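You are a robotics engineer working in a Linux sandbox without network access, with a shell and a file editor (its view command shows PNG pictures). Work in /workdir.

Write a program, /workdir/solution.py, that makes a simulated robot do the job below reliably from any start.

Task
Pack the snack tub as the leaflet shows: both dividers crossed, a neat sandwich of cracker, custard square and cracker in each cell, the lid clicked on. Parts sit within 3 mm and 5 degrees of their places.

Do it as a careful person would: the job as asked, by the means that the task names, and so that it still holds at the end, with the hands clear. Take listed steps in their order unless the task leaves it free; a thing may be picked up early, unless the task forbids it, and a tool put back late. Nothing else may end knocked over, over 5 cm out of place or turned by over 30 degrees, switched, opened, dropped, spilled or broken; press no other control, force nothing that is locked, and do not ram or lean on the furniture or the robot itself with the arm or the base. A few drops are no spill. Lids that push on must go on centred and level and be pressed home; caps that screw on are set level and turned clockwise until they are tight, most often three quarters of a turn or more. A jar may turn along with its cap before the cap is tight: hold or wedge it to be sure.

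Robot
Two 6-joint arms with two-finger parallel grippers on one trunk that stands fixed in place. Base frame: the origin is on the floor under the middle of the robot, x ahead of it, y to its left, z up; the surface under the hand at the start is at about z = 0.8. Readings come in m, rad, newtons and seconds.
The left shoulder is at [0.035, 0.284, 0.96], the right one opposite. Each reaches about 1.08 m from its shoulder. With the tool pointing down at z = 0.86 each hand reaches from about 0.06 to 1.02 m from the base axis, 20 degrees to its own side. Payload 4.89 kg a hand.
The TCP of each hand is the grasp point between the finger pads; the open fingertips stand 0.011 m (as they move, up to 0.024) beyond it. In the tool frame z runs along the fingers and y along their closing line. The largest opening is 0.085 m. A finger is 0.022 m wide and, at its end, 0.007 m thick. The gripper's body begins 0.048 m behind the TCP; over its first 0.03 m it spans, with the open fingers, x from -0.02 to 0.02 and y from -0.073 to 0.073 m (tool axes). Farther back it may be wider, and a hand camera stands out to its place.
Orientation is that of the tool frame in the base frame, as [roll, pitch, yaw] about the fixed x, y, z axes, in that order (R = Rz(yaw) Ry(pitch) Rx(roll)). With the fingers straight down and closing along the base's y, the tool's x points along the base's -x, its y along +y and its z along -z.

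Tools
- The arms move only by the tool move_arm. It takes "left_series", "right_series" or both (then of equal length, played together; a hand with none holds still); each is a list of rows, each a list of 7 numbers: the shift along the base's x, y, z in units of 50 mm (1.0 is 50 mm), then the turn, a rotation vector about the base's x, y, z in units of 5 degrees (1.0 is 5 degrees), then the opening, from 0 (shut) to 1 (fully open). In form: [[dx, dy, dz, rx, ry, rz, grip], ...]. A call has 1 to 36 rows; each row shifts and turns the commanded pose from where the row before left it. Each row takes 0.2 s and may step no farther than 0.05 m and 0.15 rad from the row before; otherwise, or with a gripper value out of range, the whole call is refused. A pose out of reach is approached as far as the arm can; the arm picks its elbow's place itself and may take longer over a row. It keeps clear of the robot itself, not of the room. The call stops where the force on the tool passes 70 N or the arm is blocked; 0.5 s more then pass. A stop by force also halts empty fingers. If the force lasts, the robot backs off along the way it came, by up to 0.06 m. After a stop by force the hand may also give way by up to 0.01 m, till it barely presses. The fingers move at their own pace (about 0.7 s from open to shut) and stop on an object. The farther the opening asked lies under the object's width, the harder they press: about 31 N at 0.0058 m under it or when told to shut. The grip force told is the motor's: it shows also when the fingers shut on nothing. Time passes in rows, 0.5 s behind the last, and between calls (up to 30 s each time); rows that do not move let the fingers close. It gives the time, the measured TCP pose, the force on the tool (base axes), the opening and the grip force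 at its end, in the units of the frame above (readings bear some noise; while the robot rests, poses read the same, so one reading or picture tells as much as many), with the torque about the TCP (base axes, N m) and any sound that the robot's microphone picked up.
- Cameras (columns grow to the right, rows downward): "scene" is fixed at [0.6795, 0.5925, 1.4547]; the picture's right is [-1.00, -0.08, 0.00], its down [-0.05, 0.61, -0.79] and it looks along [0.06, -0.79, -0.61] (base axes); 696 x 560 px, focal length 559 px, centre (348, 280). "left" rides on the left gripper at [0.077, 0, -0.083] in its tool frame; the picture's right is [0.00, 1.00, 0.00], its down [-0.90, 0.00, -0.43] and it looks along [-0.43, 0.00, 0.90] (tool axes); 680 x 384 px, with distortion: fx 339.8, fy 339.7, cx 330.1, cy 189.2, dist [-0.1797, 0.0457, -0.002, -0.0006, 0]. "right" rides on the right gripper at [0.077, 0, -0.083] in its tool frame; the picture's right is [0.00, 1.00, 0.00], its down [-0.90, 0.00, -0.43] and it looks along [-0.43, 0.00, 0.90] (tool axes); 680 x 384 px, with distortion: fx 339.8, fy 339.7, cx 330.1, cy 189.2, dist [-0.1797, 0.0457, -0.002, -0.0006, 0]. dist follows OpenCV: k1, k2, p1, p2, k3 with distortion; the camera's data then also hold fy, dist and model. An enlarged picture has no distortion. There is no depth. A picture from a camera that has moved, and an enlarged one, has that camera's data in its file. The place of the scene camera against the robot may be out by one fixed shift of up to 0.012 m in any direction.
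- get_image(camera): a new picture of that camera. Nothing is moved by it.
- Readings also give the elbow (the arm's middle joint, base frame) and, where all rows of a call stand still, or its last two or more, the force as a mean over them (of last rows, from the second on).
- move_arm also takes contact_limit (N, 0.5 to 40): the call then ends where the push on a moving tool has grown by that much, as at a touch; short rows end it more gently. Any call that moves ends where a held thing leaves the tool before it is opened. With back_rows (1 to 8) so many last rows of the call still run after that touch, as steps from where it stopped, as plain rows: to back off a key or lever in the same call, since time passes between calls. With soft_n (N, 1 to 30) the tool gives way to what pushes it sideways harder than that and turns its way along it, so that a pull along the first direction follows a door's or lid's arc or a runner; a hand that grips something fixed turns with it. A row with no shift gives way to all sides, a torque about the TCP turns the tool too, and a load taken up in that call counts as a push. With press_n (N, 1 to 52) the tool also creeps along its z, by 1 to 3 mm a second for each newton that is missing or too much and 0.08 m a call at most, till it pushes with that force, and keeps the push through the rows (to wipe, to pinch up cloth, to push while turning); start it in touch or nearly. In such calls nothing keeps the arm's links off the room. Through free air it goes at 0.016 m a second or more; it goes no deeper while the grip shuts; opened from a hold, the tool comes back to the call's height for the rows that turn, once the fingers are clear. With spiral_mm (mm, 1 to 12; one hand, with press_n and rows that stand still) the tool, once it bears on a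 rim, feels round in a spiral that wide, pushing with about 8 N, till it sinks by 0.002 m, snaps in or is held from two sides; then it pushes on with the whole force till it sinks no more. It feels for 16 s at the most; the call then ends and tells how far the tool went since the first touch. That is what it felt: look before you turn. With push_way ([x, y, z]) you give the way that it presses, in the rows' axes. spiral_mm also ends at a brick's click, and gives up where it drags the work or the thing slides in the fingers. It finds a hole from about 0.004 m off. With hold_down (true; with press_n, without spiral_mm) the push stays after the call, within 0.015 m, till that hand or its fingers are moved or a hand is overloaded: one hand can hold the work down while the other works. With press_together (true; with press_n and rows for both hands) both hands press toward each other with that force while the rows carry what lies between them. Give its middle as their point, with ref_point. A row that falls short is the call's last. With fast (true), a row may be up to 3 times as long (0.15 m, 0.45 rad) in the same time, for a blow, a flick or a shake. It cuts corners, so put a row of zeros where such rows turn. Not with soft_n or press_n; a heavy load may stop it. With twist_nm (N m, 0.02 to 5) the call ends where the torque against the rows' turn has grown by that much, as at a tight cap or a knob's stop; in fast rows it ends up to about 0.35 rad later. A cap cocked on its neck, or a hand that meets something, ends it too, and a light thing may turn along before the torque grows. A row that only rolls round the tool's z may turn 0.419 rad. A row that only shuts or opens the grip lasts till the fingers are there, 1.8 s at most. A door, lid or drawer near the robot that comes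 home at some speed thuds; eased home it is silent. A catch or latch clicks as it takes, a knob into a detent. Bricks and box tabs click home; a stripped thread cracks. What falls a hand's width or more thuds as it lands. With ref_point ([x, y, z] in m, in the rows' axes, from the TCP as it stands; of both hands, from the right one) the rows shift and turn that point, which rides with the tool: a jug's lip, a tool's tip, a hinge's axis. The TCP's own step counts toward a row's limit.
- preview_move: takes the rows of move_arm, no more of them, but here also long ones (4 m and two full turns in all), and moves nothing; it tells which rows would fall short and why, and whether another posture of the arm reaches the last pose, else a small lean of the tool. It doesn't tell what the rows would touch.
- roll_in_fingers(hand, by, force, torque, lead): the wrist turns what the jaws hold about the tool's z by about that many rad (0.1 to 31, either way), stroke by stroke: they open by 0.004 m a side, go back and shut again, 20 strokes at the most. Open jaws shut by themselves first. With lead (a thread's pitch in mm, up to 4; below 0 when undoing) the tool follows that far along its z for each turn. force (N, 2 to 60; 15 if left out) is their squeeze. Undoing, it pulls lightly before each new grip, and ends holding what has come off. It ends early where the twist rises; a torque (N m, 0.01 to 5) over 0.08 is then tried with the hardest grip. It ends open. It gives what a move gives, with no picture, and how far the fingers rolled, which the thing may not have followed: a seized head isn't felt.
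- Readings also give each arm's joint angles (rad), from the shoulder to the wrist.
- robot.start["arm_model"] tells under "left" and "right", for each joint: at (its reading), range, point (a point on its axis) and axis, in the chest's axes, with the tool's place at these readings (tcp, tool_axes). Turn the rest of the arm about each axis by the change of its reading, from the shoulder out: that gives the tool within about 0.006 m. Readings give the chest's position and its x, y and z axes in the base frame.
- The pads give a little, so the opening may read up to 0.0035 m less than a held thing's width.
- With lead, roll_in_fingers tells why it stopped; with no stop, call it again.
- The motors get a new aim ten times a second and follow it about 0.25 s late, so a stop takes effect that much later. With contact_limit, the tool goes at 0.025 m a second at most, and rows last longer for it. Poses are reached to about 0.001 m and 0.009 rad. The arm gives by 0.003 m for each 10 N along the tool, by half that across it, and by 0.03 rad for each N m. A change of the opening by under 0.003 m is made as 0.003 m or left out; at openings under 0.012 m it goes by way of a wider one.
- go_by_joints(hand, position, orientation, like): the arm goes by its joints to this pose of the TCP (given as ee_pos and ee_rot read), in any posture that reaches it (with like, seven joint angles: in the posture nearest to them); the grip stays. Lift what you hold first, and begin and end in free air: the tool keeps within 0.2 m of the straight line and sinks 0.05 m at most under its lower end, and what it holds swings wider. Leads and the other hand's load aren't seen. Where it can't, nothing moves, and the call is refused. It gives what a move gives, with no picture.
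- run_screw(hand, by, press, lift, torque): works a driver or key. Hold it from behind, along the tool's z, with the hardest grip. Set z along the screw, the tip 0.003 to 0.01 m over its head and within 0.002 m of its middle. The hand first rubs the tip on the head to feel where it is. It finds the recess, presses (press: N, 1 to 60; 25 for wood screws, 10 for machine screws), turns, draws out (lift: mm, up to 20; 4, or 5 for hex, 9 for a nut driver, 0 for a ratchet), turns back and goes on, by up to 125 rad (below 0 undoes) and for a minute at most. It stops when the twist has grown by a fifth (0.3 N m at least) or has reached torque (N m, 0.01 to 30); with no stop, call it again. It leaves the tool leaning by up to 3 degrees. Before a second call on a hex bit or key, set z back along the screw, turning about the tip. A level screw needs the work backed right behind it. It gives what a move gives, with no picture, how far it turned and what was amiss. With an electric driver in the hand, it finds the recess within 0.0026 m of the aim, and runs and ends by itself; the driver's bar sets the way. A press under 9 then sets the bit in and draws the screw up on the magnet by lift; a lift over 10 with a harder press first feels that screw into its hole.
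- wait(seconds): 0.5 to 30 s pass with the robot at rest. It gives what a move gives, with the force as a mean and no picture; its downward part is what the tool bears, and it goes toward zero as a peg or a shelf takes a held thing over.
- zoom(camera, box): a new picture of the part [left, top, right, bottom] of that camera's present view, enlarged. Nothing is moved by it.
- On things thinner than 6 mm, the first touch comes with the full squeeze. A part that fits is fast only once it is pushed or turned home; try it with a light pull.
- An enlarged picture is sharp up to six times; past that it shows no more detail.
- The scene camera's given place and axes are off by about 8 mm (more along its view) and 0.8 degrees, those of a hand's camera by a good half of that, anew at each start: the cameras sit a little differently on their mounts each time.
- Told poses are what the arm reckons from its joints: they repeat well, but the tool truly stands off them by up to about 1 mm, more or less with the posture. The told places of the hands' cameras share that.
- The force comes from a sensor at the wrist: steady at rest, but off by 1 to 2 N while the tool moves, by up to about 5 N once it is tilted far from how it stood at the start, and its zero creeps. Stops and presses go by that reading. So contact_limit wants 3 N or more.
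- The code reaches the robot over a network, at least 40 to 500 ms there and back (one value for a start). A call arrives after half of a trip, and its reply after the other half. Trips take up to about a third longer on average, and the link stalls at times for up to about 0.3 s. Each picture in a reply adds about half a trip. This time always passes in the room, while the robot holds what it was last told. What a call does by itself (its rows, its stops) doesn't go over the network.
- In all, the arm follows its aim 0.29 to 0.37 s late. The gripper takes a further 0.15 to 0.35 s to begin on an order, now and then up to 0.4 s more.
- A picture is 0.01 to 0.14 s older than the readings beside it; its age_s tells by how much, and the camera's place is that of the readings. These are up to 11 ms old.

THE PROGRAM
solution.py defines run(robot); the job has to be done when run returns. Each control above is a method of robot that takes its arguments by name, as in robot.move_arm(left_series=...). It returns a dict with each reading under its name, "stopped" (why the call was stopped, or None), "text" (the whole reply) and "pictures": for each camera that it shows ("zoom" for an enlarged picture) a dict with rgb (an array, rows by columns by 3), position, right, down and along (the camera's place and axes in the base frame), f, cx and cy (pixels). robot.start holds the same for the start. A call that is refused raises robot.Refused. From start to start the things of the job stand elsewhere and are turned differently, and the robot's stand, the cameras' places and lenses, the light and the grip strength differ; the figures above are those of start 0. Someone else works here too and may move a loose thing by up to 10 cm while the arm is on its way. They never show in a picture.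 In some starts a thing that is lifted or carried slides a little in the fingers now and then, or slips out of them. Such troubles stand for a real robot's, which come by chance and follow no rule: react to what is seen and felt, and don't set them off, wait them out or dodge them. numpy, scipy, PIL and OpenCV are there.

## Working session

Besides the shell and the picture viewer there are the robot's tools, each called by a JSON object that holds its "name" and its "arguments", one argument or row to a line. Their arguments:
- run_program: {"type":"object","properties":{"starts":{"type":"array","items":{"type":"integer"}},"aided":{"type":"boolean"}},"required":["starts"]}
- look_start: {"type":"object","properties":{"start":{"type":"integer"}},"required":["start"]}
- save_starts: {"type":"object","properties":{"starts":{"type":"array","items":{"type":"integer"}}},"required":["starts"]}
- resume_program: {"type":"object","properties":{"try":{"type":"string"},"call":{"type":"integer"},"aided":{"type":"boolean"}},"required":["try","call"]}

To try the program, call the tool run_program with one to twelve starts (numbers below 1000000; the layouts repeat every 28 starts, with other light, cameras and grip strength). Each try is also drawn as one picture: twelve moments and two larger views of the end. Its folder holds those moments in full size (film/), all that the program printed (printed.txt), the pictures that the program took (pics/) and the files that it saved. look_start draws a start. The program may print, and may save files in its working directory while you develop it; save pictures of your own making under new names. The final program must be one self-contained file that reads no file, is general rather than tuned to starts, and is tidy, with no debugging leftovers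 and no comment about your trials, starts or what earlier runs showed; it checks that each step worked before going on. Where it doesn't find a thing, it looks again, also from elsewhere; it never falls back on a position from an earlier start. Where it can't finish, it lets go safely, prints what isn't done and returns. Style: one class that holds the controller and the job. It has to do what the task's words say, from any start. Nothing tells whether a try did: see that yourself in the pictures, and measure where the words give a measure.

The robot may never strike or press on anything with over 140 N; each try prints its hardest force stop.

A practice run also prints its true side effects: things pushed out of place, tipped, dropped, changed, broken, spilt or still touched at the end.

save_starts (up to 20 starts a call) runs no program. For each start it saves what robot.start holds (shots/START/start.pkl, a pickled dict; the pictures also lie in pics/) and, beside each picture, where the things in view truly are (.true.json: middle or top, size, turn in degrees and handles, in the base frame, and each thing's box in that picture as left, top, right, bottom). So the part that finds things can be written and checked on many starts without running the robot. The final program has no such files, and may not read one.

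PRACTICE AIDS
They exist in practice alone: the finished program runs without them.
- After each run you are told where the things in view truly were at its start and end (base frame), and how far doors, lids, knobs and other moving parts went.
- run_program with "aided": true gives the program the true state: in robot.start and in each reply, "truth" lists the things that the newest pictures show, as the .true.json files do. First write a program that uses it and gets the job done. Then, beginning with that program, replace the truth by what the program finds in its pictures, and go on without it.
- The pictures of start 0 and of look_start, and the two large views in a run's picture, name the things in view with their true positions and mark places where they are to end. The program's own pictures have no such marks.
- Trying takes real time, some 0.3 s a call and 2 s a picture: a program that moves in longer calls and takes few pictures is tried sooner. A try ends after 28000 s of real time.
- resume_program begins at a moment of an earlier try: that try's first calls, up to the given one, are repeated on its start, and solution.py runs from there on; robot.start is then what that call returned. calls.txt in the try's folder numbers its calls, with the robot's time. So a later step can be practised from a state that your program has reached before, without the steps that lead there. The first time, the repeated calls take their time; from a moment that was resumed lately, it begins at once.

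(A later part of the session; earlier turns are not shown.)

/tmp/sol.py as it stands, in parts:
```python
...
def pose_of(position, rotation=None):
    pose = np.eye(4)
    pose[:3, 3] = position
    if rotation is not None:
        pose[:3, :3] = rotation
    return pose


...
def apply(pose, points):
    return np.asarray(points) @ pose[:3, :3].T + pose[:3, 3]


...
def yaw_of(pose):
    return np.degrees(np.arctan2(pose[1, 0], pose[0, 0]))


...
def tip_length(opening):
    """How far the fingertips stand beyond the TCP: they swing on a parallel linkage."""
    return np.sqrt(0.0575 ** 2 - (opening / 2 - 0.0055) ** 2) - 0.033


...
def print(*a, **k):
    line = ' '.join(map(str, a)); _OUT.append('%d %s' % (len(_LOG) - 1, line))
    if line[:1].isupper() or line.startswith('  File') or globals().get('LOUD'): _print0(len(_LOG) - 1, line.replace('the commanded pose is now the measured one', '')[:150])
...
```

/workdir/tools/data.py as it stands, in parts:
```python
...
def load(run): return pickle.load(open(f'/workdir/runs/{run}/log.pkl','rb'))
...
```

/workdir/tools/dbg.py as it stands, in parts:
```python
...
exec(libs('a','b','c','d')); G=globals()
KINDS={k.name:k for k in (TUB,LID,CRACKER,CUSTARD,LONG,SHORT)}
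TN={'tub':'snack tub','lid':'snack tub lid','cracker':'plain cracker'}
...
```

{"name": "run_program", "arguments": {
  "starts": [3,5,8,12],
  "aided": true
}}

```text
start 3: the program ran to its end; ended at 2780 s after 1282 calls; force stops 0; side effects: cs short on the floor; picture: runs/043_start3/film.png
truly, at the start (base frame, m): snack tub middle [0.935, -0.117, 0.823], turned -87.0 degrees; long divider middle [0.953, -0.359, 0.823], turned -99.0 degrees; short divider middle [0.898, -0.35, 0.823], turned -99.0 degrees; plain cracker middle [0.685, 0.2, 0.817], turned -84.0 degrees; plain cracker middle [0.754, 0.205, 0.817], turned -84.0 degrees; custard square middle [0.778, -0.199, 0.813], turned 149.0 degrees; plain cracker middle [0.691, 0.11, 0.817], turned -87.0 degrees; plain cracker middle [0.761, 0.115, 0.817], turned -88.0 degrees; custard square middle [0.689, -0.338, 0.813], turned 27.0 degrees; plain cracker middle [0.697, 0.021, 0.817], turned -86.0 degrees; plain cracker middle [0.767, 0.025, 0.817], turned -88.0 degrees; custard square middle [0.674, -0.194, 0.813], turned -176.0 degrees; plain cracker middle [0.704, -0.069, 0.817], turned -83.0 degrees; plain cracker middle [0.773, -0.064, 0.817], turned -85.0 degrees; custard square middle [0.812, -0.494, 0.805], turned -142.0 degrees; snack tub lid middle [0.919, 0.136, 0.814], turned -84.0 degrees
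truly, at the end (base frame, m): snack tub middle [0.899, -0.138, 0.823], turned -86.0 degrees; long divider middle [0.9, -0.138, 0.819], turned -86.0 degrees; short divider middle [0.348, 0.156, 0.001], turned 85.0 degrees; plain cracker middle [0.754, 0.205, 0.817], turned -84.0 degrees; custard square middle [0.776, -0.2, 0.813], turned 147.0 degrees; plain cracker middle [0.761, 0.115, 0.817], turned -88.0 degrees; custard square middle [0.688, -0.338, 0.813], turned 27.0 degrees; plain cracker middle [0.699, 0.021, 0.817], turned -87.0 degrees; plain cracker middle [0.767, 0.025, 0.817], turned -88.0 degrees; custard square middle [0.673, -0.194, 0.813], turned -176.0 degrees; plain cracker middle [0.703, -0.069, 0.817], turned -83.0 degrees; plain cracker middle [0.773, -0.064, 0.817], turned -85.0 degrees; custard square middle [0.812, -0.494, 0.805], turned -142.0 degrees; snack tub lid middle [0.919, 0.136, 0.814], turned -84.0 degrees; divider holder middle [0.925, -0.354, 0.808], turned -99.0 degrees; sandwich leaflet middle [1.154, 0.03, 0.924], turned -87.0 degrees
112 DROP long divider [225.  38.  49.]
112 Looking again: staged.
165 DROP long divider [110.  19.  59.]
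165 Looking again: staged.
236 Fallen [ 0.933  -0.2649  0.8516] 85 87 1 [([0.932, -0.265, 0.851], -95.0, 18)]
250 DROP long divider [59. 10. 82.]
250 Looking again: staged.
321 Fallen [ 0.9167 -0.1749  0.8457] -92 89 1 [([0.916, -0.175, 0.845], -92.0, 16)]
462 DROP short divider [ 98. -47.  59.]
462 Looking again: staged.
527 Fallen [ 0.8035 -0.264   0.8155] 113 12 -1 [([0.803, -0.265, 0.815], -67.0, 97)]
542 Looking again: the fallen short divider slipped out of the fingers.
597 Fallen [ 0.8014 -0.2655  0.8157] 117 11 -1 [([0.801, -0.266, 0.815], -63.0, 96)]
632 DROP short divider [104. -55.  59.]
632 Looking again: staged.
697 Fallen [ 0.7898 -0.3001  0.8102] 129 0 -1 [([0.789, -0.3, 0.809], 129.0, 90)]
710 Looking again: the fingers closed to 26 mm on the fallen short divider.
762 Fallen [ 0.7871 -0.302   0.8101] 129 0 -1 [([0.787, -0.302, 0.809], 129.0, 90)]
780 Looking again: the arm was stopped: stopped in row 16 (right hand): the held thing left the tool; .
851 Fallen [ 0.9063 -0.1112  0.8198] -87 82 1 [([0.348, 0.156, 0.001], 85.0, 90)]
853 Drag clear [-20.  -1.  -0.]
932 Fallen [ 0.9577 -0.1576  0.8585] 94 66 1 [([0.348, 0.156, 0.001], 85.0, 90)]
944 Looking again: the fingers closed to 0 mm on the short divider.
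1012 Fallen [ 0.9522 -0.1513  0.8587] -86 54 -1 [([0.348, 0.156, 0.001], 85.0, 90)]
1014 Drag clear [-20.  -1.  -0.]
1141 Fallen [ 0.9515 -0.1471  0.8595] 94 54 -1 [([0.348, 0.156, 0.001], 85.0, 90)]
1143 Drag clear [20.  1. -0.]
1270 Fallen [ 0.9623 -0.1094  0.8564] -87 53 1 [([0.348, 0.156, 0.001], 85.0, 90)]
1282 Looking again: the fingers closed to 0 mm on the short divider.
1282 Gave up the short divider could not be put in its place

start 5: the program ran to its end; ended at 3104 s after 1365 calls; force stops 0; side effects: cs long on the floor; picture: runs/043_start5/film.png
truly, at the start (base frame, m): snack tub middle [0.935, -0.221, 0.823], turned -101.0 degrees; long divider middle [0.958, -0.507, 0.823], turned -124.0 degrees; short divider middle [0.911, -0.475, 0.823], turned -124.0 degrees; plain cracker middle [0.703, 0.121, 0.817], turned -93.0 degrees; plain cracker middle [0.772, 0.116, 0.817], turned -93.0 degrees; custard square middle [0.694, -0.434, 0.813], turned 137.0 degrees; plain cracker middle [0.696, 0.031, 0.817], turned -95.0 degrees; plain cracker middle [0.766, 0.026, 0.817], turned -96.0 degrees; custard square middle [0.778, -0.43, 0.813], turned -84.0 degrees; plain cracker middle [0.689, -0.058, 0.817], turned -95.0 degrees; plain cracker middle [0.759, -0.064, 0.817], turned -96.0 degrees; custard square middle [0.786, -0.354, 0.813], turned 7.0 degrees; plain cracker middle [0.683, -0.148, 0.817], turned -92.0 degrees; plain cracker middle [0.753, -0.153, 0.817], turned -93.0 degrees; custard square middle [0.792, -0.551, 0.805], turned 136.0 degrees; snack tub lid middle [0.933, 0.034, 0.814], turned -105.0 degrees
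truly, at the end (base frame, m): snack tub middle [0.91, -0.307, 0.823], turned -86.0 degrees; short divider middle [0.952, -0.501, 0.823], turned -125.0 degrees; plain cracker middle [0.703, 0.121, 0.817], turned -93.0 degrees; plain cracker middle [0.772, 0.116, 0.817], turned -93.0 degrees; custard square middle [0.694, -0.434, 0.813], turned 137.0 degrees; plain cracker middle [0.694, 0.031, 0.817], turned -84.0 degrees; plain cracker middle [0.766, 0.026, 0.817], turned -96.0 degrees; custard square middle [0.778, -0.43, 0.813], turned -84.0 degrees; plain cracker middle [0.689, -0.059, 0.817], turned -92.0 degrees; plain cracker middle [0.759, -0.064, 0.817], turned -97.0 degrees; custard square middle [0.786, -0.354, 0.813], turned 7.0 degrees; plain cracker middle [0.683, -0.148, 0.817], turned -92.0 degrees; plain cracker middle [0.753, -0.153, 0.817], turned -93.0 degrees; custard square middle [0.792, -0.551, 0.805], turned 136.0 degrees; snack tub lid middle [0.933, 0.034, 0.814], turned -105.0 degrees; divider holder middle [0.975, -0.516, 0.808], turned -125.0 degrees
75 Looking again: the tub has moved.
146 DROP long divider [82. 14. 59.]
146 Looking again: staged.
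205 Fallen [ 0.9338 -0.36    0.834 ] 82 17 1 [([0.934, -0.359, 0.834], -98.0, 93)]
217 Looking again: the arm was stopped: stopped in row 22 (right hand): the held thing left the tool; .
338 Fallen [ 0.9217 -0.4707  0.8229] -124 69 -1 [([0.487, 0.123, 0.001], -159.0, 90)]
340 Drag clear [ 17. -11.   0.]
429 Fallen [ 0.9445 -0.4698  0.8261] 55 58 -1 [([0.487, 0.123, 0.001], -159.0, 90)]
431 Drag clear [-16.  11.   0.]
504 Fallen [ 0.9221 -0.4525  0.8252] -124 76 1 [([0.487, 0.123, 0.001], -159.0, 90)]
506 Drag clear [-8.  6. -0.]
573 Fallen [ 0.8847 -0.491   0.8253] 56 70 1 [([0.487, 0.123, 0.001], -159.0, 90)]
575 Drag clear [ 17. -11.  -0.]
628 Looking again: the fingers can't get at the fallen long divider.
716 Fallen [ 0.9326 -0.4637  0.8265] 57 59 1 [([0.487, 0.123, 0.001], -159.0, 90)]
718 Drag clear [-17.  11.   0.]
833 Looking again: no fallen long divider is where one was seen.
891 Fallen [ 0.9832 -0.3027  0.8435] -83 67 1 [([0.487, 0.123, 0.001], -159.0, 90)]
903 Looking again: the fingers closed to 0 mm on the long divider.
1001 Fallen [ 0.9123 -0.4452  0.8244] 58 78 1 [([0.487, 0.123, 0.001], -159.0, 90)]
1003 Drag clear [ 17. -11.  -0.]
1116 Fallen [ 0.9223 -0.4775  0.8259] -124 58 1 [([0.487, 0.123, 0.001], -159.0, 90)]
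1118 Drag clear [ 8. -6.  0.]
1205 Fallen [ 0.9193 -0.4774  0.8239] 56 66 1 [([0.487, 0.123, 0.001], -159.0, 90)]
1207 Drag clear [ 17. -11.  -0.]
1310 Fallen [ 0.9581 -0.473   0.8261] -124 59 1 [([0.487, 0.123, 0.001], -159.0, 90)]
1312 Drag clear [ 17. -11.   0.]
1365 Looking again: the fingers can't get at the fallen long divider.
1365 Gave up the long divider could not be put in its place

start 8: the program ran to its end; ended at 2306 s after 985 calls; force stops 0; side effects: none; picture: runs/043_start8/film.png
truly, at the start (base frame, m): snack tub middle [0.875, -0.057, 0.823], turned -81.0 degrees; long divider middle [0.893, -0.33, 0.823], turned -80.0 degrees; short divider middle [0.837, -0.339, 0.823], turned -80.0 degrees; plain cracker middle [0.65, 0.267, 0.817], turned -90.0 degrees; plain cracker middle [0.72, 0.265, 0.817], turned -90.0 degrees; custard square middle [0.714, -0.188, 0.813], turned -93.0 degrees; plain cracker middle [0.648, 0.177, 0.817], turned -92.0 degrees; plain cracker middle [0.718, 0.175, 0.817], turned -94.0 degrees; custard square middle [0.69, -0.283, 0.813], turned 7.0 degrees; plain cracker middle [0.646, 0.087, 0.817], turned -92.0 degrees; plain cracker middle [0.716, 0.085, 0.817], turned -94.0 degrees; custard square middle [0.646, -0.184, 0.813], turned -96.0 degrees; plain cracker middle [0.644, -0.003, 0.817], turned -89.0 degrees; plain cracker middle [0.714, -0.005, 0.817], turned -91.0 degrees; custard square middle [0.732, -0.446, 0.805], turned 51.0 degrees; snack tub lid middle [0.855, 0.203, 0.814], turned -93.0 degrees
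truly, at the end (base frame, m): snack tub middle [0.846, -0.097, 0.823], turned -81.0 degrees; long divider middle [0.845, -0.097, 0.819], turned -81.0 degrees; short divider middle [0.824, -0.242, 0.801], turned 6.0 degrees; plain cracker middle [0.65, 0.267, 0.817], turned -90.0 degrees; plain cracker middle [0.72, 0.265, 0.817], turned -90.0 degrees; custard square middle [0.714, -0.188, 0.813], turned -93.0 degrees; plain cracker middle [0.648, 0.177, 0.817], turned -92.0 degrees; plain cracker middle [0.718, 0.175, 0.817], turned -94.0 degrees; custard square middle [0.69, -0.283, 0.813], turned 7.0 degrees; plain cracker middle [0.646, 0.087, 0.817], turned -92.0 degrees; plain cracker middle [0.716, 0.085, 0.817], turned -94.0 degrees; custard square middle [0.646, -0.184, 0.813], turned -96.0 degrees; plain cracker middle [0.644, -0.003, 0.817], turned -89.0 degrees; plain cracker middle [0.714, -0.005, 0.817], turned -91.0 degrees; custard square middle [0.732, -0.446, 0.805], turned 51.0 degrees; snack tub lid middle [0.855, 0.203, 0.814], turned -93.0 degrees
112 DROP long divider [88.  3. 59.]
112 Looking again: staged.
183 Fallen [ 0.8667 -0.1933  0.8619] -80 90 1 [([0.866, -0.193, 0.861], -80.0, 0)]
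197 DROP long divider [-8. -0. 59.]
197 Looking again: staged.
268 Fallen [ 0.8474 -0.0998  0.8383] -80 87 1 [([0.847, -0.099, 0.84], -80.0, 13)]
282 DROP long divider [ 1.  2. 50.]
282 Looking again: staged.
353 Fallen [ 0.8491 -0.1045  0.841 ] -80 89 1 [([0.848, -0.105, 0.84], -80.0, 13)]
489 DROP short divider [53. -7. 60.]
489 Looking again: staged.
554 Fallen [ 0.8482 -0.1498  0.8329] -20 24 1 [([0.847, -0.149, 0.833], -20.0, 79)]
589 DROP short divider [ 98. -14.  59.]
589 Looking again: staged.
654 Fallen [ 0.8269 -0.261   0.8029] 6 0 1 [([0.826, -0.261, 0.801], 6.0, 90)]
656 Drag clear [-2. 20.  0.]
723 Fallen [ 0.8252 -0.2426  0.8021] 6 0 1 [([0.824, -0.242, 0.801], 6.0, 90)]
735 Looking again: the fingers closed to 27 mm on the fallen short divider.
787 Fallen [ 0.8253 -0.2426  0.8021] 6 0 1 [([0.824, -0.242, 0.801], 6.0, 90)]
793 Looking again: the fingers met something on their way to the fallen short divider.
845 Fallen [ 0.8253 -0.2426  0.8025] 6 0 1 [([0.824, -0.242, 0.801], 6.0, 90)]
857 Looking again: the fingers closed to 27 mm on the fallen short divider.
909 Fallen [ 0.8252 -0.2426  0.8018] 6 0 1 [([0.824, -0.242, 0.801], 6.0, 90)]
921 Looking again: the fingers closed to 27 mm on the fallen short divider.
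973 Fallen [ 0.8253 -0.2425  0.8019] 6 0 1 [([0.824, -0.242, 0.801], 6.0, 90)]
985 Looking again: the fingers closed to 27 mm on the fallen short divider.
985 Gave up the short divider could not be put in its place

start 12: the program ran to its end; ended at 2345 s after 1103 calls; force stops 0; side effects: none; picture: runs/043_start12/film.png
truly, at the start (base frame, m): snack tub middle [0.924, -0.18, 0.823], turned 97.0 degrees; long divider middle [0.906, -0.4, 0.823], turned -85.0 degrees; short divider middle [0.85, -0.404, 0.823], turned -85.0 degrees; plain cracker middle [0.682, 0.103, 0.817], turned -89.0 degrees; plain cracker middle [0.752, 0.102, 0.817], turned -89.0 degrees; custard square middle [0.771, -0.526, 0.805], turned -173.0 degrees; plain cracker middle [0.681, 0.013, 0.817], turned -91.0 degrees; plain cracker middle [0.751, 0.012, 0.817], turned -92.0 degrees; custard square middle [0.74, -0.257, 0.813], turned 98.0 degrees; plain cracker middle [0.681, -0.077, 0.817], turned -91.0 degrees; plain cracker middle [0.751, -0.078, 0.817], turned -92.0 degrees; custard square middle [0.679, -0.35, 0.813], turned 144.0 degrees; plain cracker middle [0.681, -0.167, 0.817], turned -88.0 degrees; plain cracker middle [0.751, -0.168, 0.817], turned -89.0 degrees; custard square middle [0.676, -0.516, 0.805], turned -22.0 degrees; snack tub lid middle [0.936, 0.074, 0.814], turned -95.0 degrees
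truly, at the end (base frame, m): snack tub middle [0.905, -0.194, 0.823], turned 100.0 degrees; long divider middle [0.905, -0.193, 0.819], turned 100.0 degrees; short divider middle [0.818, -0.381, 0.807], turned -88.0 degrees; plain cracker middle [0.682, 0.103, 0.817], turned -89.0 degrees; plain cracker middle [0.752, 0.102, 0.817], turned -89.0 degrees; custard square middle [0.771, -0.526, 0.805], turned -173.0 degrees; plain cracker middle [0.681, 0.013, 0.817], turned -91.0 degrees; plain cracker middle [0.751, 0.012, 0.817], turned -92.0 degrees; custard square middle [0.74, -0.257, 0.813], turned 98.0 degrees; plain cracker middle [0.751, -0.078, 0.817], turned -92.0 degrees; custard square middle [0.679, -0.35, 0.813], turned 144.0 degrees; plain cracker middle [0.751, -0.168, 0.817], turned -89.0 degrees; custard square middle [0.676, -0.516, 0.805], turned -22.0 degrees; snack tub lid middle [0.936, 0.074, 0.814], turned -95.0 degrees; divider holder middle [0.877, -0.402, 0.808], turned -85.0 degrees; custard board middle [0.733, -0.321, 0.804], turned -88.0 degrees
112 DROP long divider [180. -23.  60.]
112 Looking again: staged.
169 DROP long divider [26. -3. 60.]
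169 Looking again: staged.
240 Fallen [ 0.8912 -0.2253  0.8437] 99 89 1 [([0.891, -0.225, 0.843], -81.0, 15)]
254 DROP long divider [24. -2. 62.]
254 Looking again: staged.
335 Fallen [ 0.9421 -0.1383  0.8614] 102 70 -1 [([0.89, -0.223, 0.843], -82.0, 15)]
337 Drag clear [20.  4. -0.]
474 Fallen [ 0.9071 -0.2174  0.8426] 97 89 1 [([0.906, -0.217, 0.842], -83.0, 15)]
597 Looking again: the long divider doesn't sit right.
647 DROP short divider [ 81. -32.  59.]
647 Looking again: staged.
706 Fallen [ 0.884  -0.2814  0.8482] 146 0 -1 [([0.883, -0.281, 0.847], -34.0, 90)]
741 DROP short divider [164. -74.  59.]
741 Looking again: staged.
796 Fallen [ 0.8681 -0.377   0.8151] 95 20 -1 [([0.867, -0.376, 0.814], -85.0, 109)]
798 Drag clear [-20.  -2.   0.]
867 Fallen [ 0.8478 -0.3792  0.8178] 95 0 -1 [([0.847, -0.379, 0.817], -85.0, 90)]
879 Looking again: the fingers closed to 27 mm on the fallen short divider.
931 Fallen [ 0.8439 -0.3797  0.8179] 95 0 -1 [([0.843, -0.379, 0.817], -85.0, 90)]
943 Looking again: the fingers closed to 27 mm on the fallen short divider.
995 Fallen [ 0.8404 -0.3801  0.8178] 95 0 -1 [([0.84, -0.379, 0.817], -85.0, 90)]
1007 Looking again: the fingers closed to 27 mm on the fallen short divider.
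1055 Looking again: no short divider is where one was seen.
1103 Looking again: no short divider is where one was seen.
1103 Gave up the short divider could not be put in its place
```

```bash
cd /workdir/tools; for r in 3 5 8 12; do grep -h "fallen?" ../runs/043_start$r/out.txt | sed 's/.*, np.float64(\(.*\)))/\1/' | tr '\n' ' '; echo; done; python3 dbg.py 043_start5 list 206 219 | cut -c1-190;  python3 dbg.py 043_start3 list 768 782 | cut -c1-190; python3 dbg.py 043_start3 list 533 543 | cut -c1-190; python3 - <<'EOF'
from dbg import *
L=load('043_start5'); M=load('043_start3')
for X,i in ((L,216),(L,217),(M,773),(M,775),(M,780),(M,538),(M,542)): print(i,[(t['centre'],t['yaw'],t['tilt']) for t in X[i]['reply'].get('truth') or [] if t['name'].endswith('divider')],X[i]['reply'].get('heard'),X[i]['reply']['text'][:200].replace('\n',' '))
EOF
python3 dbg.py 043_start5 show 216; cp ../view/a.png ../view/b.png; python3 dbg.py 043_start3 show 538 773 775
```

```text
0.94 0.9 0.89 0.93 0.71 0.69 0.68 0.97 0.9 0.68 0.61 0.72 0.66 0.72 0.64 0.67 
0.39 0.29 0.55 0.52 0.6 0.55 0.63 0.64 0.6 0.59 0.66 0.65 0.61 0.54 0.61 0.62 0.64 0.52 0.58 0.65 0.51 0.62 0.58 0.57 0.57 0.59 0.62 0.49 0.48 0.57 0.46 0.63 0.58 0.56 0.62 0.55 0.52 0.62 0.57 0.57 0.59 0.56 0.64 0.57 0.58 0.53 0.61 0.6 
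0.89 0.89 0.84 0.94 0.84 0.78 0.98 0.67 
0.73 0.8 0.88 0.53 0.62 0.88 0.88 
206 pick/travel/move 9 [ 0.9328 -0.3431  0.8888] F [-0.4, 1.5, 1.4] w 38.4 0.1N 
207 IMG pick/_look
      pick fallen long divider sup 0.99 str 0.94 seen 0.89 g0.1 [ 0.9335 -0.3609  0.8342] -97.75 
      fit_loose fallen long divider sup 0.99 str 0.96 seen 0.96 g0.0 [ 0.9337 -0.3597  0.8343] -97.79 
208 fetch_fallen/pick/move 4 [ 0.9337 -0.3456  0.8753] F [-0.5, 1.1, 1.3] w 38.4 0.0N 
209 IMG pick/_look
      pick fallen long divider sup 1.00 str 0.91 seen 0.88 g0.0 [ 0.9338 -0.3597  0.8343] -97.77 
      fit_loose fallen long divider sup 0.99 str 0.95 seen 0.94 g0.0 [ 0.9337 -0.3597  0.8343] -97.79 
210 fetch_fallen/pick/move 2 [ 0.9331 -0.3468  0.8744] F [-0.1, 1.3, 1.0] w 38.4 0.1N 
211 fetch/fetch_fallen/pick 8 [ 0.9335 -0.3532  0.8557] F [-0.9, 1.1, 1.1] w 38.4 0.1N 
212 pick/grip/set_opening 1 [ 0.9335 -0.3532  0.8558] F [-0.6, 0.7, 1.4] w 30.0 17.4N 
213 pick/grip/set_opening 1 [ 0.9335 -0.3532  0.8558] F [-0.8, 1.0, 1.3] w 30.0 17.1N 
214 pick/grip/set_opening 1 [ 0.9335 -0.3532  0.8558] F [-0.7, 1.2, 1.4] w 30.0 17.0N 
215 fetch_fallen/pick/move 4 [ 0.9339 -0.3531  0.8698] F [-0.2, 1.1, 0.6] w 30.0 16.7N 
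216 IMG pick/_look
      measure_load fallen long divider sup 0.98 str 0.91 seen 0.53 g0.1 [ 0.9339 -0.3603  0.8479] -97.94 
      measure_load fallen long divider sup 0.98 str 0.91 seen 0.53 g0.1 [ 0.9339 -0.3603  0.8479] -97.94 
      measure_load fallen long divider sup 1.00 str 0.92 seen 0.49 g0.2 [ 0.9338 -0.3591  0.8469] -97.94 
217 carry/travel/move 22 [ 0.6998 -0.001   1.0499] F [-0.1, 0.6, 0.0] w 25.6 0.0N stopped in row 22 (right hand): the held thing left the tool; the comm
768 fetch/fetch_fallen/pick 8 [ 0.793  -0.3097  0.8323] F [0.1, -1.0, -1.1] w 38.4 0.1N 
769 pick/grip/set_opening 1 [ 0.793  -0.3097  0.8324] F [0.3, -0.8, -1.0] w 29.9 18.7N 
770 pick/grip/set_opening 1 [ 0.793  -0.3097  0.8324] F [0.4, -0.7, -0.9] w 29.9 19.0N 
771 pick/grip/set_opening 1 [ 0.793  -0.3097  0.8324] F [0.4, -1.0, -0.9] w 29.9 18.9N 
772 fetch_fallen/pick/move 4 [ 0.7927 -0.3097  0.8464] F [0.2, -0.3, -0.6] w 29.9 19.5N 
773 IMG pick/_look
      measure_load fallen short divider sup 1.00 str 1.00 seen 0.60 g0.1 [ 0.7873 -0.3023  0.8243] -51.33 
      measure_load fallen short divider sup 1.00 str 1.00 seen 0.60 g0.1 [ 0.7873 -0.3023  0.8243] -51.33 
      measure_load fallen short divider sup 1.00 str 1.00 seen 0.59 g0.4 [ 0.787  -0.302   0.8259] -51.33 
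774 carry/travel/move 19 [ 0.706  -0.0065  1.051 ] F [0.3, -0.4, -0.3] w 29.9 19.0N 
775 IMG stand_up/_look
      measure_load fallen short divider sup 1.00 str 0.95 seen 0.60 g0.1 [0.6995 0.     1.0282] -44.75 
      measure_load fallen short divider sup 1.00 str 0.95 seen 0.60 g0.1 [0.6995 0.     1.0282] -44.75 
      measure_load fallen short divider sup 1.00 str 0.95 seen 0.60 g0.1 [0.6995 0.0001 1.0281] -44.75 
776 fetch_fallen/stand_up/move 15 [0.5981 0.1019 1.0198] F [-1.3, 3.4, -2.4] w 85.2 0.1N 
777 stand_up/hand_over/move 14 [0.5963 0.1021 1.0286] F [-0.6, 3.0, -3.0] w 31.6 0.1N 
778 stand_up/hand_over/move 16 [0.6461 0.0527 1.0282] F [-1.3, 2.4, -2.7] w 31.6 0.0N stopped in row 16 (right hand): the held thing left the tool; the comm
779 stand_up/let_go/set_opening 1 [0.6461 0.0526 1.0282] F [-1.2, 2.9, -2.8] w 21.6 0.1N 
780 fetch_fallen/stand_up/move 28 [0.4587 0.4994 1.081 ] F [-0.4, -0.4, 0.6] w 21.6 0.1N 
533 fetch/fetch_fallen/pick 8 [ 0.8073 -0.2664  0.8373] F [0.8, -0.9, -0.5] w 38.8 0.0N 
534 pick/grip/set_opening 1 [ 0.8076 -0.2659  0.8385] F [1.2, -0.5, 1.6] w 27.5 0.0N stopped in row 1 (right hand): the held thing left the tool; the comma
535 pick/grip/set_opening 1 [ 0.8076 -0.266   0.8387] F [0.3, -0.8, 0.0] w 27.5 0.1N 
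536 pick/grip/set_opening 1 [ 0.8076 -0.266   0.8387] F [0.4, -0.8, -0.3] w 27.5 0.2N 
537 pick/grip/set_opening 1 [ 0.8076 -0.266   0.8387] F [0.3, -0.9, -0.2] w 27.5 0.1N 
539 fetch_fallen/pick/move 4 [ 0.8071 -0.2659  0.8528] F [0.9, -0.6, -0.9] w 27.5 0.0N 
216 [([0.934, -0.359, 0.848], -98.0, 93), ([0.911, -0.475, 0.823], -124.0, 0)] None taken
217 [([0.65, -0.029, 0.82], -21.0, 91), ([0.911, -0.475, 0.823], -124.0, 0)] thud time_s: 426.6 left_ee_pos: [0.4598, 0.4985, 1.0795] left_ee_rot: [3.14, -0.002, -3.138] left_wrist_force: [0.1, -0.6, 0.3] left_mean force: [0.04, -0.65, 0.25] left_torque: [0.08, 0.0, 0.0] left_gripp
773 [([0.905, -0.138, 0.819], -87.0, 0), ([0.786, -0.302, 0.824], 129.0, 90)] None taken
775 [([0.905, -0.138, 0.819], -87.0, 0), ([0.699, 0.0, 1.028], 135.0, 90)] None taken
780 [([0.905, -0.138, 0.819], -87.0, 0), ([0.348, 0.156, 0.001], 85.0, 90)] None time_s: 1719.0 left_ee_pos: [0.4587, 0.4994, 1.081] left_ee_rot: [3.14, 0.004, -3.136] left_wrist_force: [-0.4, -0.4, 0.6] left_torque: [0.07, -0.04, 0.02] left_gripper_width: 0.0216 left_gripper_forc
538 [([0.905, -0.138, 0.819], -87.0, 0), ([0.799, -0.267, 0.817], -66.0, 81)] None time_s: 1139.2 left_ee_pos: [0.4601, 0.4992, 1.0809] left_ee_rot: [3.138, 0.002, 3.14] left_wrist_force: [0.4, 0.2, 0.3] left_mean force: [0.54, 0.11, 0.52] left_torque: [-0.01, 0.09, 0.02] left_gripp
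542 [([0.905, -0.138, 0.819], -87.0, 0), ([0.801, -0.266, 0.815], -63.0, 96)] None time_s: 1144.1 left_ee_pos: [0.4601, 0.4992, 1.0809] left_ee_rot: [3.138, 0.002, 3.14] left_wrist_force: [0.7, 0.1, 0.4] left_mean force: [0.54, 0.17, 0.51] left_torque: [-0.01, 0.12, 0.02] left_grippTraceback (most recent call last):
  File "/workdir/tools/dbg.py", line 46, in <module>
    else: show(L,n)
          ~~~~^^^^^
  File "/workdir/tools/dbg.py", line 31, in show
    v=getview(L,i); fits=[(KINDS[n['kind']],n['pose']) for e in L[i:i+2] for n in e['notes'] if i in n['views']]
                           ~~~~~^^^^^^^^^^^
KeyError: 'fallen long divider'
Traceback (most recent call last):
  File "/workdir/tools/dbg.py", line 46, in <module>
    else: show(L,n)
          ~~~~^^^^^
  File "/workdir/tools/dbg.py", line 31, in show
    v=getview(L,i); fits=[(KINDS[n['kind']],n['pose']) for e in L[i:i+2] for n in e['notes'] if i in n['views']]
                           ~~~~~^^^^^^^^^^^
KeyError: 'fallen short divider'
```

View /workdir/view/a.png

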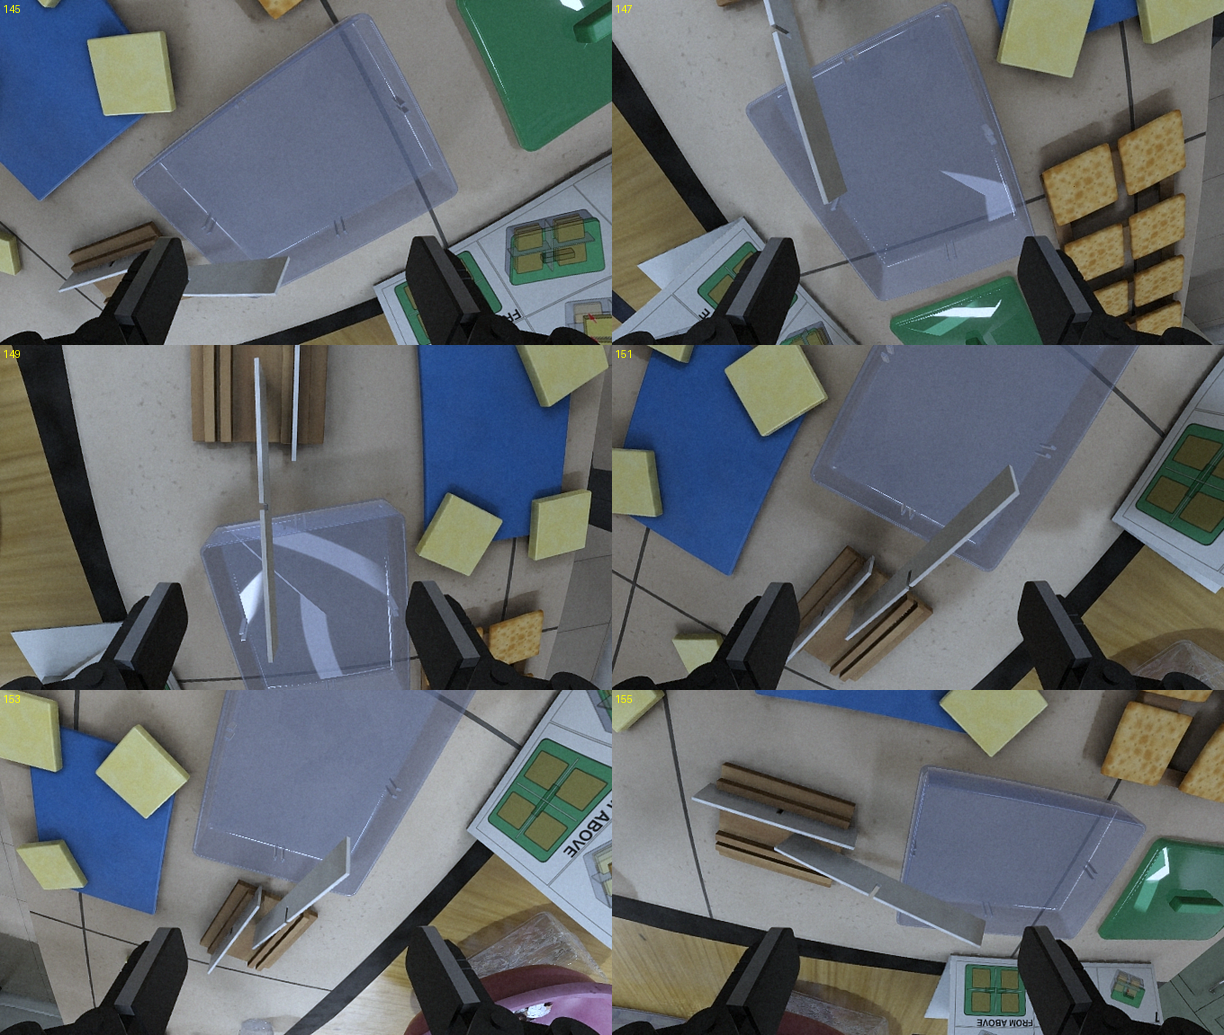

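```bash
cd /workdir/tools; sed -i 's/^KINDS={k.name:k for k in (TUB,LID,CRACKER,CUSTARD,LONG,SHORT)}/KINDS={k.name:k for k in (TUB,LID,CRACKER,CUSTARD,LONG,SHORT,*FALLEN.values())}/' dbg.py; python3 dbg.py 043_start8 list 788 796 | cut -c1-170; python3 - <<'EOF'
from dbg import *
from scipy.spatial.transform import Rotation as R
for run in ('042_start46','043_start3','043_start5','043_start8','043_start12'):
    L=load(run)
    for i,e in enumerate(L):
        if e.get('stack',[])[-2:]==['fetch_fallen','pick'] and e['call']=='move_arm' and L[i+1]['stack'][-2:]==['grip','set_opening'] and e['reply']['right_gripper_width']>0.03:
            r=e['reply']; T=[t for t in L[i-2]['reply']['truth'] if t['name'].endswith('divider')]; t=min(T,key=lambda t:np.linalg.norm(np.array(t['centre'])-r['right_ee_pos']))
            z=R.from_euler('xyz',r['right_ee_rot']).as_matrix()[:,2]; c=np.array(t['centre']); 
            print(run,i,'depth %.1f'%((c-r['right_ee_pos'])@z*1e3),t['foot_top_z'],'tilt %.0f'%np.degrees(np.arccos(-z[2])),'z',r['right_ee_pos'][2],'rise %.1f'%(L[i-2]['state']['rise']*1e3),'Fz',r['right_wrist_force'][2],L[i+3]['reply']['right_wrist_force'][2],'w',L[i+3]['reply']['right_gripper_width'],L[i+3]['reply']['right_gripper_force'])
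print(tip_length(0.03),tip_length(0.0385),tip_length(0.061))
EOF
```

```text
788 pick/travel/move 15 [ 0.8153 -0.2439  0.8604] F [-1.6, -0.4, 0.0] w 39.2 0.2N 
789 IMG pick/_look
      pick fallen short divider sup 0.92 str 0.91 seen 1.00 g0.0 [ 0.8248 -0.2426  0.8021] 6.06 
      fit_loose fallen short divider sup 1.00 str 0.99 seen 1.00 g0.0 [ 0.8253 -0.2426  0.8016] 6.05 
      fit_loose fallen short divider sup 1.00 str 0.99 seen 1.00 g0.0 [ 0.8253 -0.2426  0.8016] 6.05 
790 fetch_fallen/pick/move 5 [ 0.8148 -0.2426  0.844 ] F [-1.4, -0.1, -0.4] w 39.2 0.0N 
791 IMG pick/_look
      pick fallen short divider sup 1.00 str 0.99 seen 1.00 g0.0 [ 0.8253 -0.2426  0.8016] 6.05 
      fit_loose fallen short divider sup 1.00 str 0.99 seen 1.00 g0.0 [ 0.8254 -0.2426  0.8016] 6.05 
      fit_loose fallen short divider sup 1.00 str 0.99 seen 1.00 g0.0 [ 0.8253 -0.2426  0.8015] 6.05 
792 fetch_fallen/pick/move 2 [ 0.8148 -0.2426  0.8441] F [-1.4, -0.2, -0.5] w 39.2 0.0N 
793 fetch/fetch_fallen/pick 8 [ 0.8153 -0.2429  0.8275] F [-1.5, -0.1, 0.0] w 39.2 0.0N stopped in row 8 (right hand): the force on the tool changed by as muc
042_start46 150 depth 21.2 [0.815, 0.862] tilt 13 z 0.86 rise 1.7 Fz 0.6 0.5 w 0.03 16.6
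043_start3 533 depth 22.7 [0.8, 0.83] tilt 13 z 0.8373 rise 0.7 Fz -0.5 -0.3 w 0.0275 0.2
043_start3 603 depth 22.1 [0.8, 0.83] tilt 11 z 0.8367 rise 0.7 Fz -0.5 -0.7 w 0.0299 19.3
043_start3 703 depth 23.4 [0.808, 0.811] tilt 0 z 0.8324 rise 0.7 Fz -0.4 0.7 w 0.0257 0.2
043_start3 768 depth 23.3 [0.808, 0.811] tilt 0 z 0.8323 rise 0.7 Fz -1.1 -0.9 w 0.0299 18.9
043_start5 211 depth 22.4 [0.804, 0.864] tilt 17 z 0.8557 rise 0.6 Fz 1.1 1.4 w 0.03 17.0
043_start8 560 depth 22.8 [0.804, 0.862] tilt 24 z 0.854 rise 0.2 Fz 0.2 0.1 w 0.0299 18.9
043_start8 729 depth 26.1 [0.8, 0.803] tilt 0 z 0.8271 rise 0.2 Fz 0.3 -0.3 w 0.0268 0.1
043_start8 851 depth 25.5 [0.8, 0.803] tilt 0 z 0.8265 rise 0.2 Fz 0.1 -0.1 w 0.0273 0.4
043_start8 915 depth 28.0 [0.8, 0.803] tilt 10 z 0.8286 rise 0.2 Fz 0.2 -0.4 w 0.0268 0.2
043_start8 979 depth 28.2 [0.8, 0.803] tilt 10 z 0.8286 rise 0.2 Fz 0.7 0.1 w 0.0268 0.1
043_start12 712 depth 22.4 [0.846, 0.849] tilt 0 z 0.8694 rise 1.3 Fz -0.5 -0.5 w 0.0299 17.6
043_start12 873 depth 24.0 [0.816, 0.819] tilt 0 z 0.841 rise 1.3 Fz -0.5 -1.0 w 0.0268 0.1
043_start12 937 depth 23.4 [0.816, 0.819] tilt 0 z 0.8404 rise 1.3 Fz -0.6 -0.8 w 0.0268 0.0
043_start12 1001 depth 23.4 [0.816, 0.819] tilt 0 z 0.8404 rise 1.3 Fz -0.5 -0.3 w 0.0268 0.1
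0.0237097875150313 0.022831778585318235 0.018780787943019947
```

```bash
cd /workdir/tools; python3 dbg.py 043_start8 show 723 727 791; python3 - <<'EOF'
from dbg import *
L=load('043_start8')
for i in (728,729,730,793,851,915): print(i,L[i]['reply']['right_ee_pos'],L[i]['reply']['right_ee_rot'],L[i]['reply']['stopped'],np.sum(L[i]['args']['right_series'],0)[:3]*50)
print([(n,p[:3,3],yaw_of(p)) for n,p in L[791]['state']['fixtures']],[t for t in L[791]['reply']['truth'] if 'hold' in t['name']], [t for e in L for t in e['reply'].get('truth') or [] if 'holder' in t['name']][:1])
EOF
```

```text
728 [0.8245, -0.2424, 0.8439] [3.138, 0.002, -3.033] None [0. 0. 0.]
729 [0.825, -0.2424, 0.8271] [3.136, 0.002, -3.033] stopped in row 8 (right hand): the force on the tool changed by as much as was asked; the commanded pose now lies on the row's line, as far along as the tool got [  0.   0. -20.]
730 [0.825, -0.2423, 0.8272] [3.138, 0.002, -3.033] None [0. 0. 0.]
793 [0.8153, -0.2429, 0.8275] [3.14, 0.0, -3.032] stopped in row 8 (right hand): the force on the tool changed by as much as was asked; the commanded pose now lies on the row's line, as far along as the tool got [  0.   0. -20.]
851 [0.8346, -0.2413, 0.8265] [3.139, 0.002, -3.035] stopped in row 8 (right hand): the force on the tool changed by as much as was asked; the commanded pose now lies on the row's line, as far along as the tool got [  0.   0. -20.]
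915 [0.8196, -0.2432, 0.8286] [3.136, 0.174, -3.04] stopped in row 8 (right hand): the force on the tool changed by as much as was asked; the commanded pose now lies on the row's line, as far along as the tool got [  3.   0. -19.]
[('board', array([ 0.675 , -0.2715,  0.804 ]), np.float64(177.2736358642578)), ('rack', array([0.6824, 0.1307, 0.807 ]), np.float64(88.59989166259766)), ('divider stand', array([ 0.8659, -0.3351,  0.809 ]), np.float64(99.63405704498291))] [] []
```

View /workdir/view/a.png

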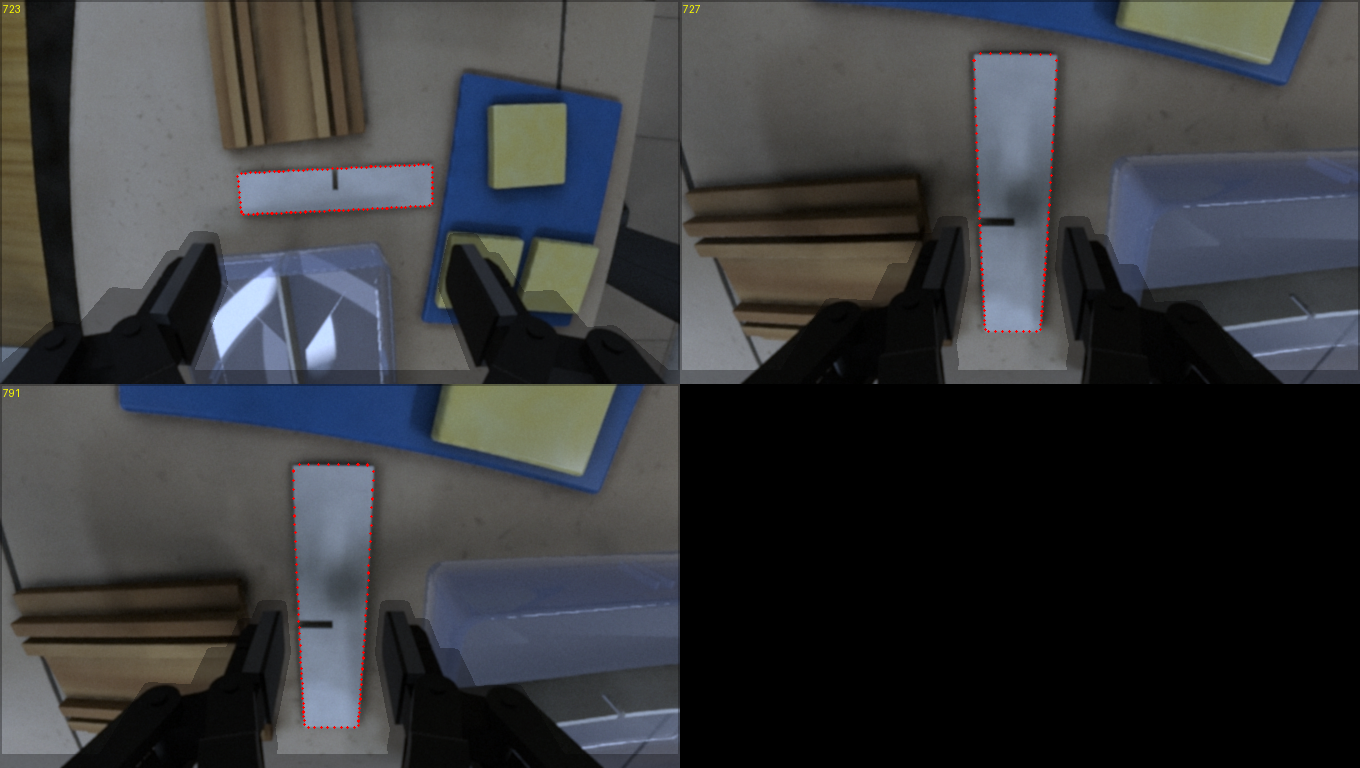

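```bash
cd /workdir/tools; python3 - <<'EOF'
from dbg import *
from scipy.spatial.transform import Rotation as R
L=load('042_start46'); M=L[0]['reply']['arm_model']
def chain(h,q):
    m=M[h]; T=np.eye(4); pts=[]
    J=m['joints'] if 'joints' in m else m
    for j,a in zip(J,q):
        p,ax=np.array(j['point']),np.array(j['axis']); pts.append(apply(T,p)+[0,0,0.96])
        Rm=R.from_rotvec(ax*(a-j['at'])).as_matrix(); T=T@pose_of(p-Rm@p,Rm)
    return pts
print(M['left'].keys() if isinstance(M['left'],dict) else type(M['left']))
for i in (158,160,166):
    print(i,np.round(L[i]['reply']['left_joint angles'],2),[p.round(3).tolist() for p in chain('left',L[i]['reply']['left_joint angles'])[2:]])
EOF
```

```text
dict_keys(['at', 'range', 'point', 'axis', 'slides', 'tcp', 'tool_axes'])Traceback (most recent call last):
  File "<stdin>", line 13, in <module>
  File "<stdin>", line 8, in chain
TypeError: string indices must be integers, not 'str'
```

```bash
cd /workdir/tools; python3 - <<'EOF'
from dbg import *
from scipy.spatial.transform import Rotation as R
L=load('042_start46'); M=L[0]['reply']['arm_model']
def chain(h,q):
    m=M[h]; T=np.eye(4); pts=[]
    for p,ax,at,a in zip(m['point'],m['axis'],m['at'],q):
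        p,ax=np.array(p),np.array(ax); pts.append(apply(T,p)+[0,0,0.96])
        Rm=R.from_rotvec(ax*(a-at)).as_matrix(); T=T@pose_of(p-Rm@p,Rm)
    return pts
print(M['left']['range'])
for i in (158,160,166):
    print(i,np.round(L[i]['reply']['left_joint angles'],2),[p.round(3).tolist() for p in chain('left',L[i]['reply']['left_joint angles'])[2:]])
EOF
```

```text
[[-2.96706, 2.96706], [-1.65806, 1.95477], [0.0, 0.0], [0.03491, 2.86234], [-1.15192, 4.76475], [-2.96706, 2.96706], [-3.05433, 3.05433]]
158 [-0.02  0.64  0.    2.26  4.47  0.77 -0.  ] [[0.062, 0.282, 0.96], [0.315, 0.417, 1.3], [0.408, 0.419, 0.919], [0.41, 0.292, 0.919], [0.481, 0.221, 1.019]]
160 [ 0.1   0.68  0.    2.07  4.32  0.88 -1.57] [[0.046, 0.283, 0.96], [0.326, 0.385, 1.29], [0.475, 0.369, 0.928], [0.462, 0.243, 0.928], [0.532, 0.172, 1.028]]
166 [0.11 0.71 0.   2.06 4.35 0.9  0.  ] [[0.045, 0.283, 0.96], [0.334, 0.383, 1.283], [0.474, 0.368, 0.917], [0.461, 0.242, 0.917], [0.531, 0.171, 1.017]]
```

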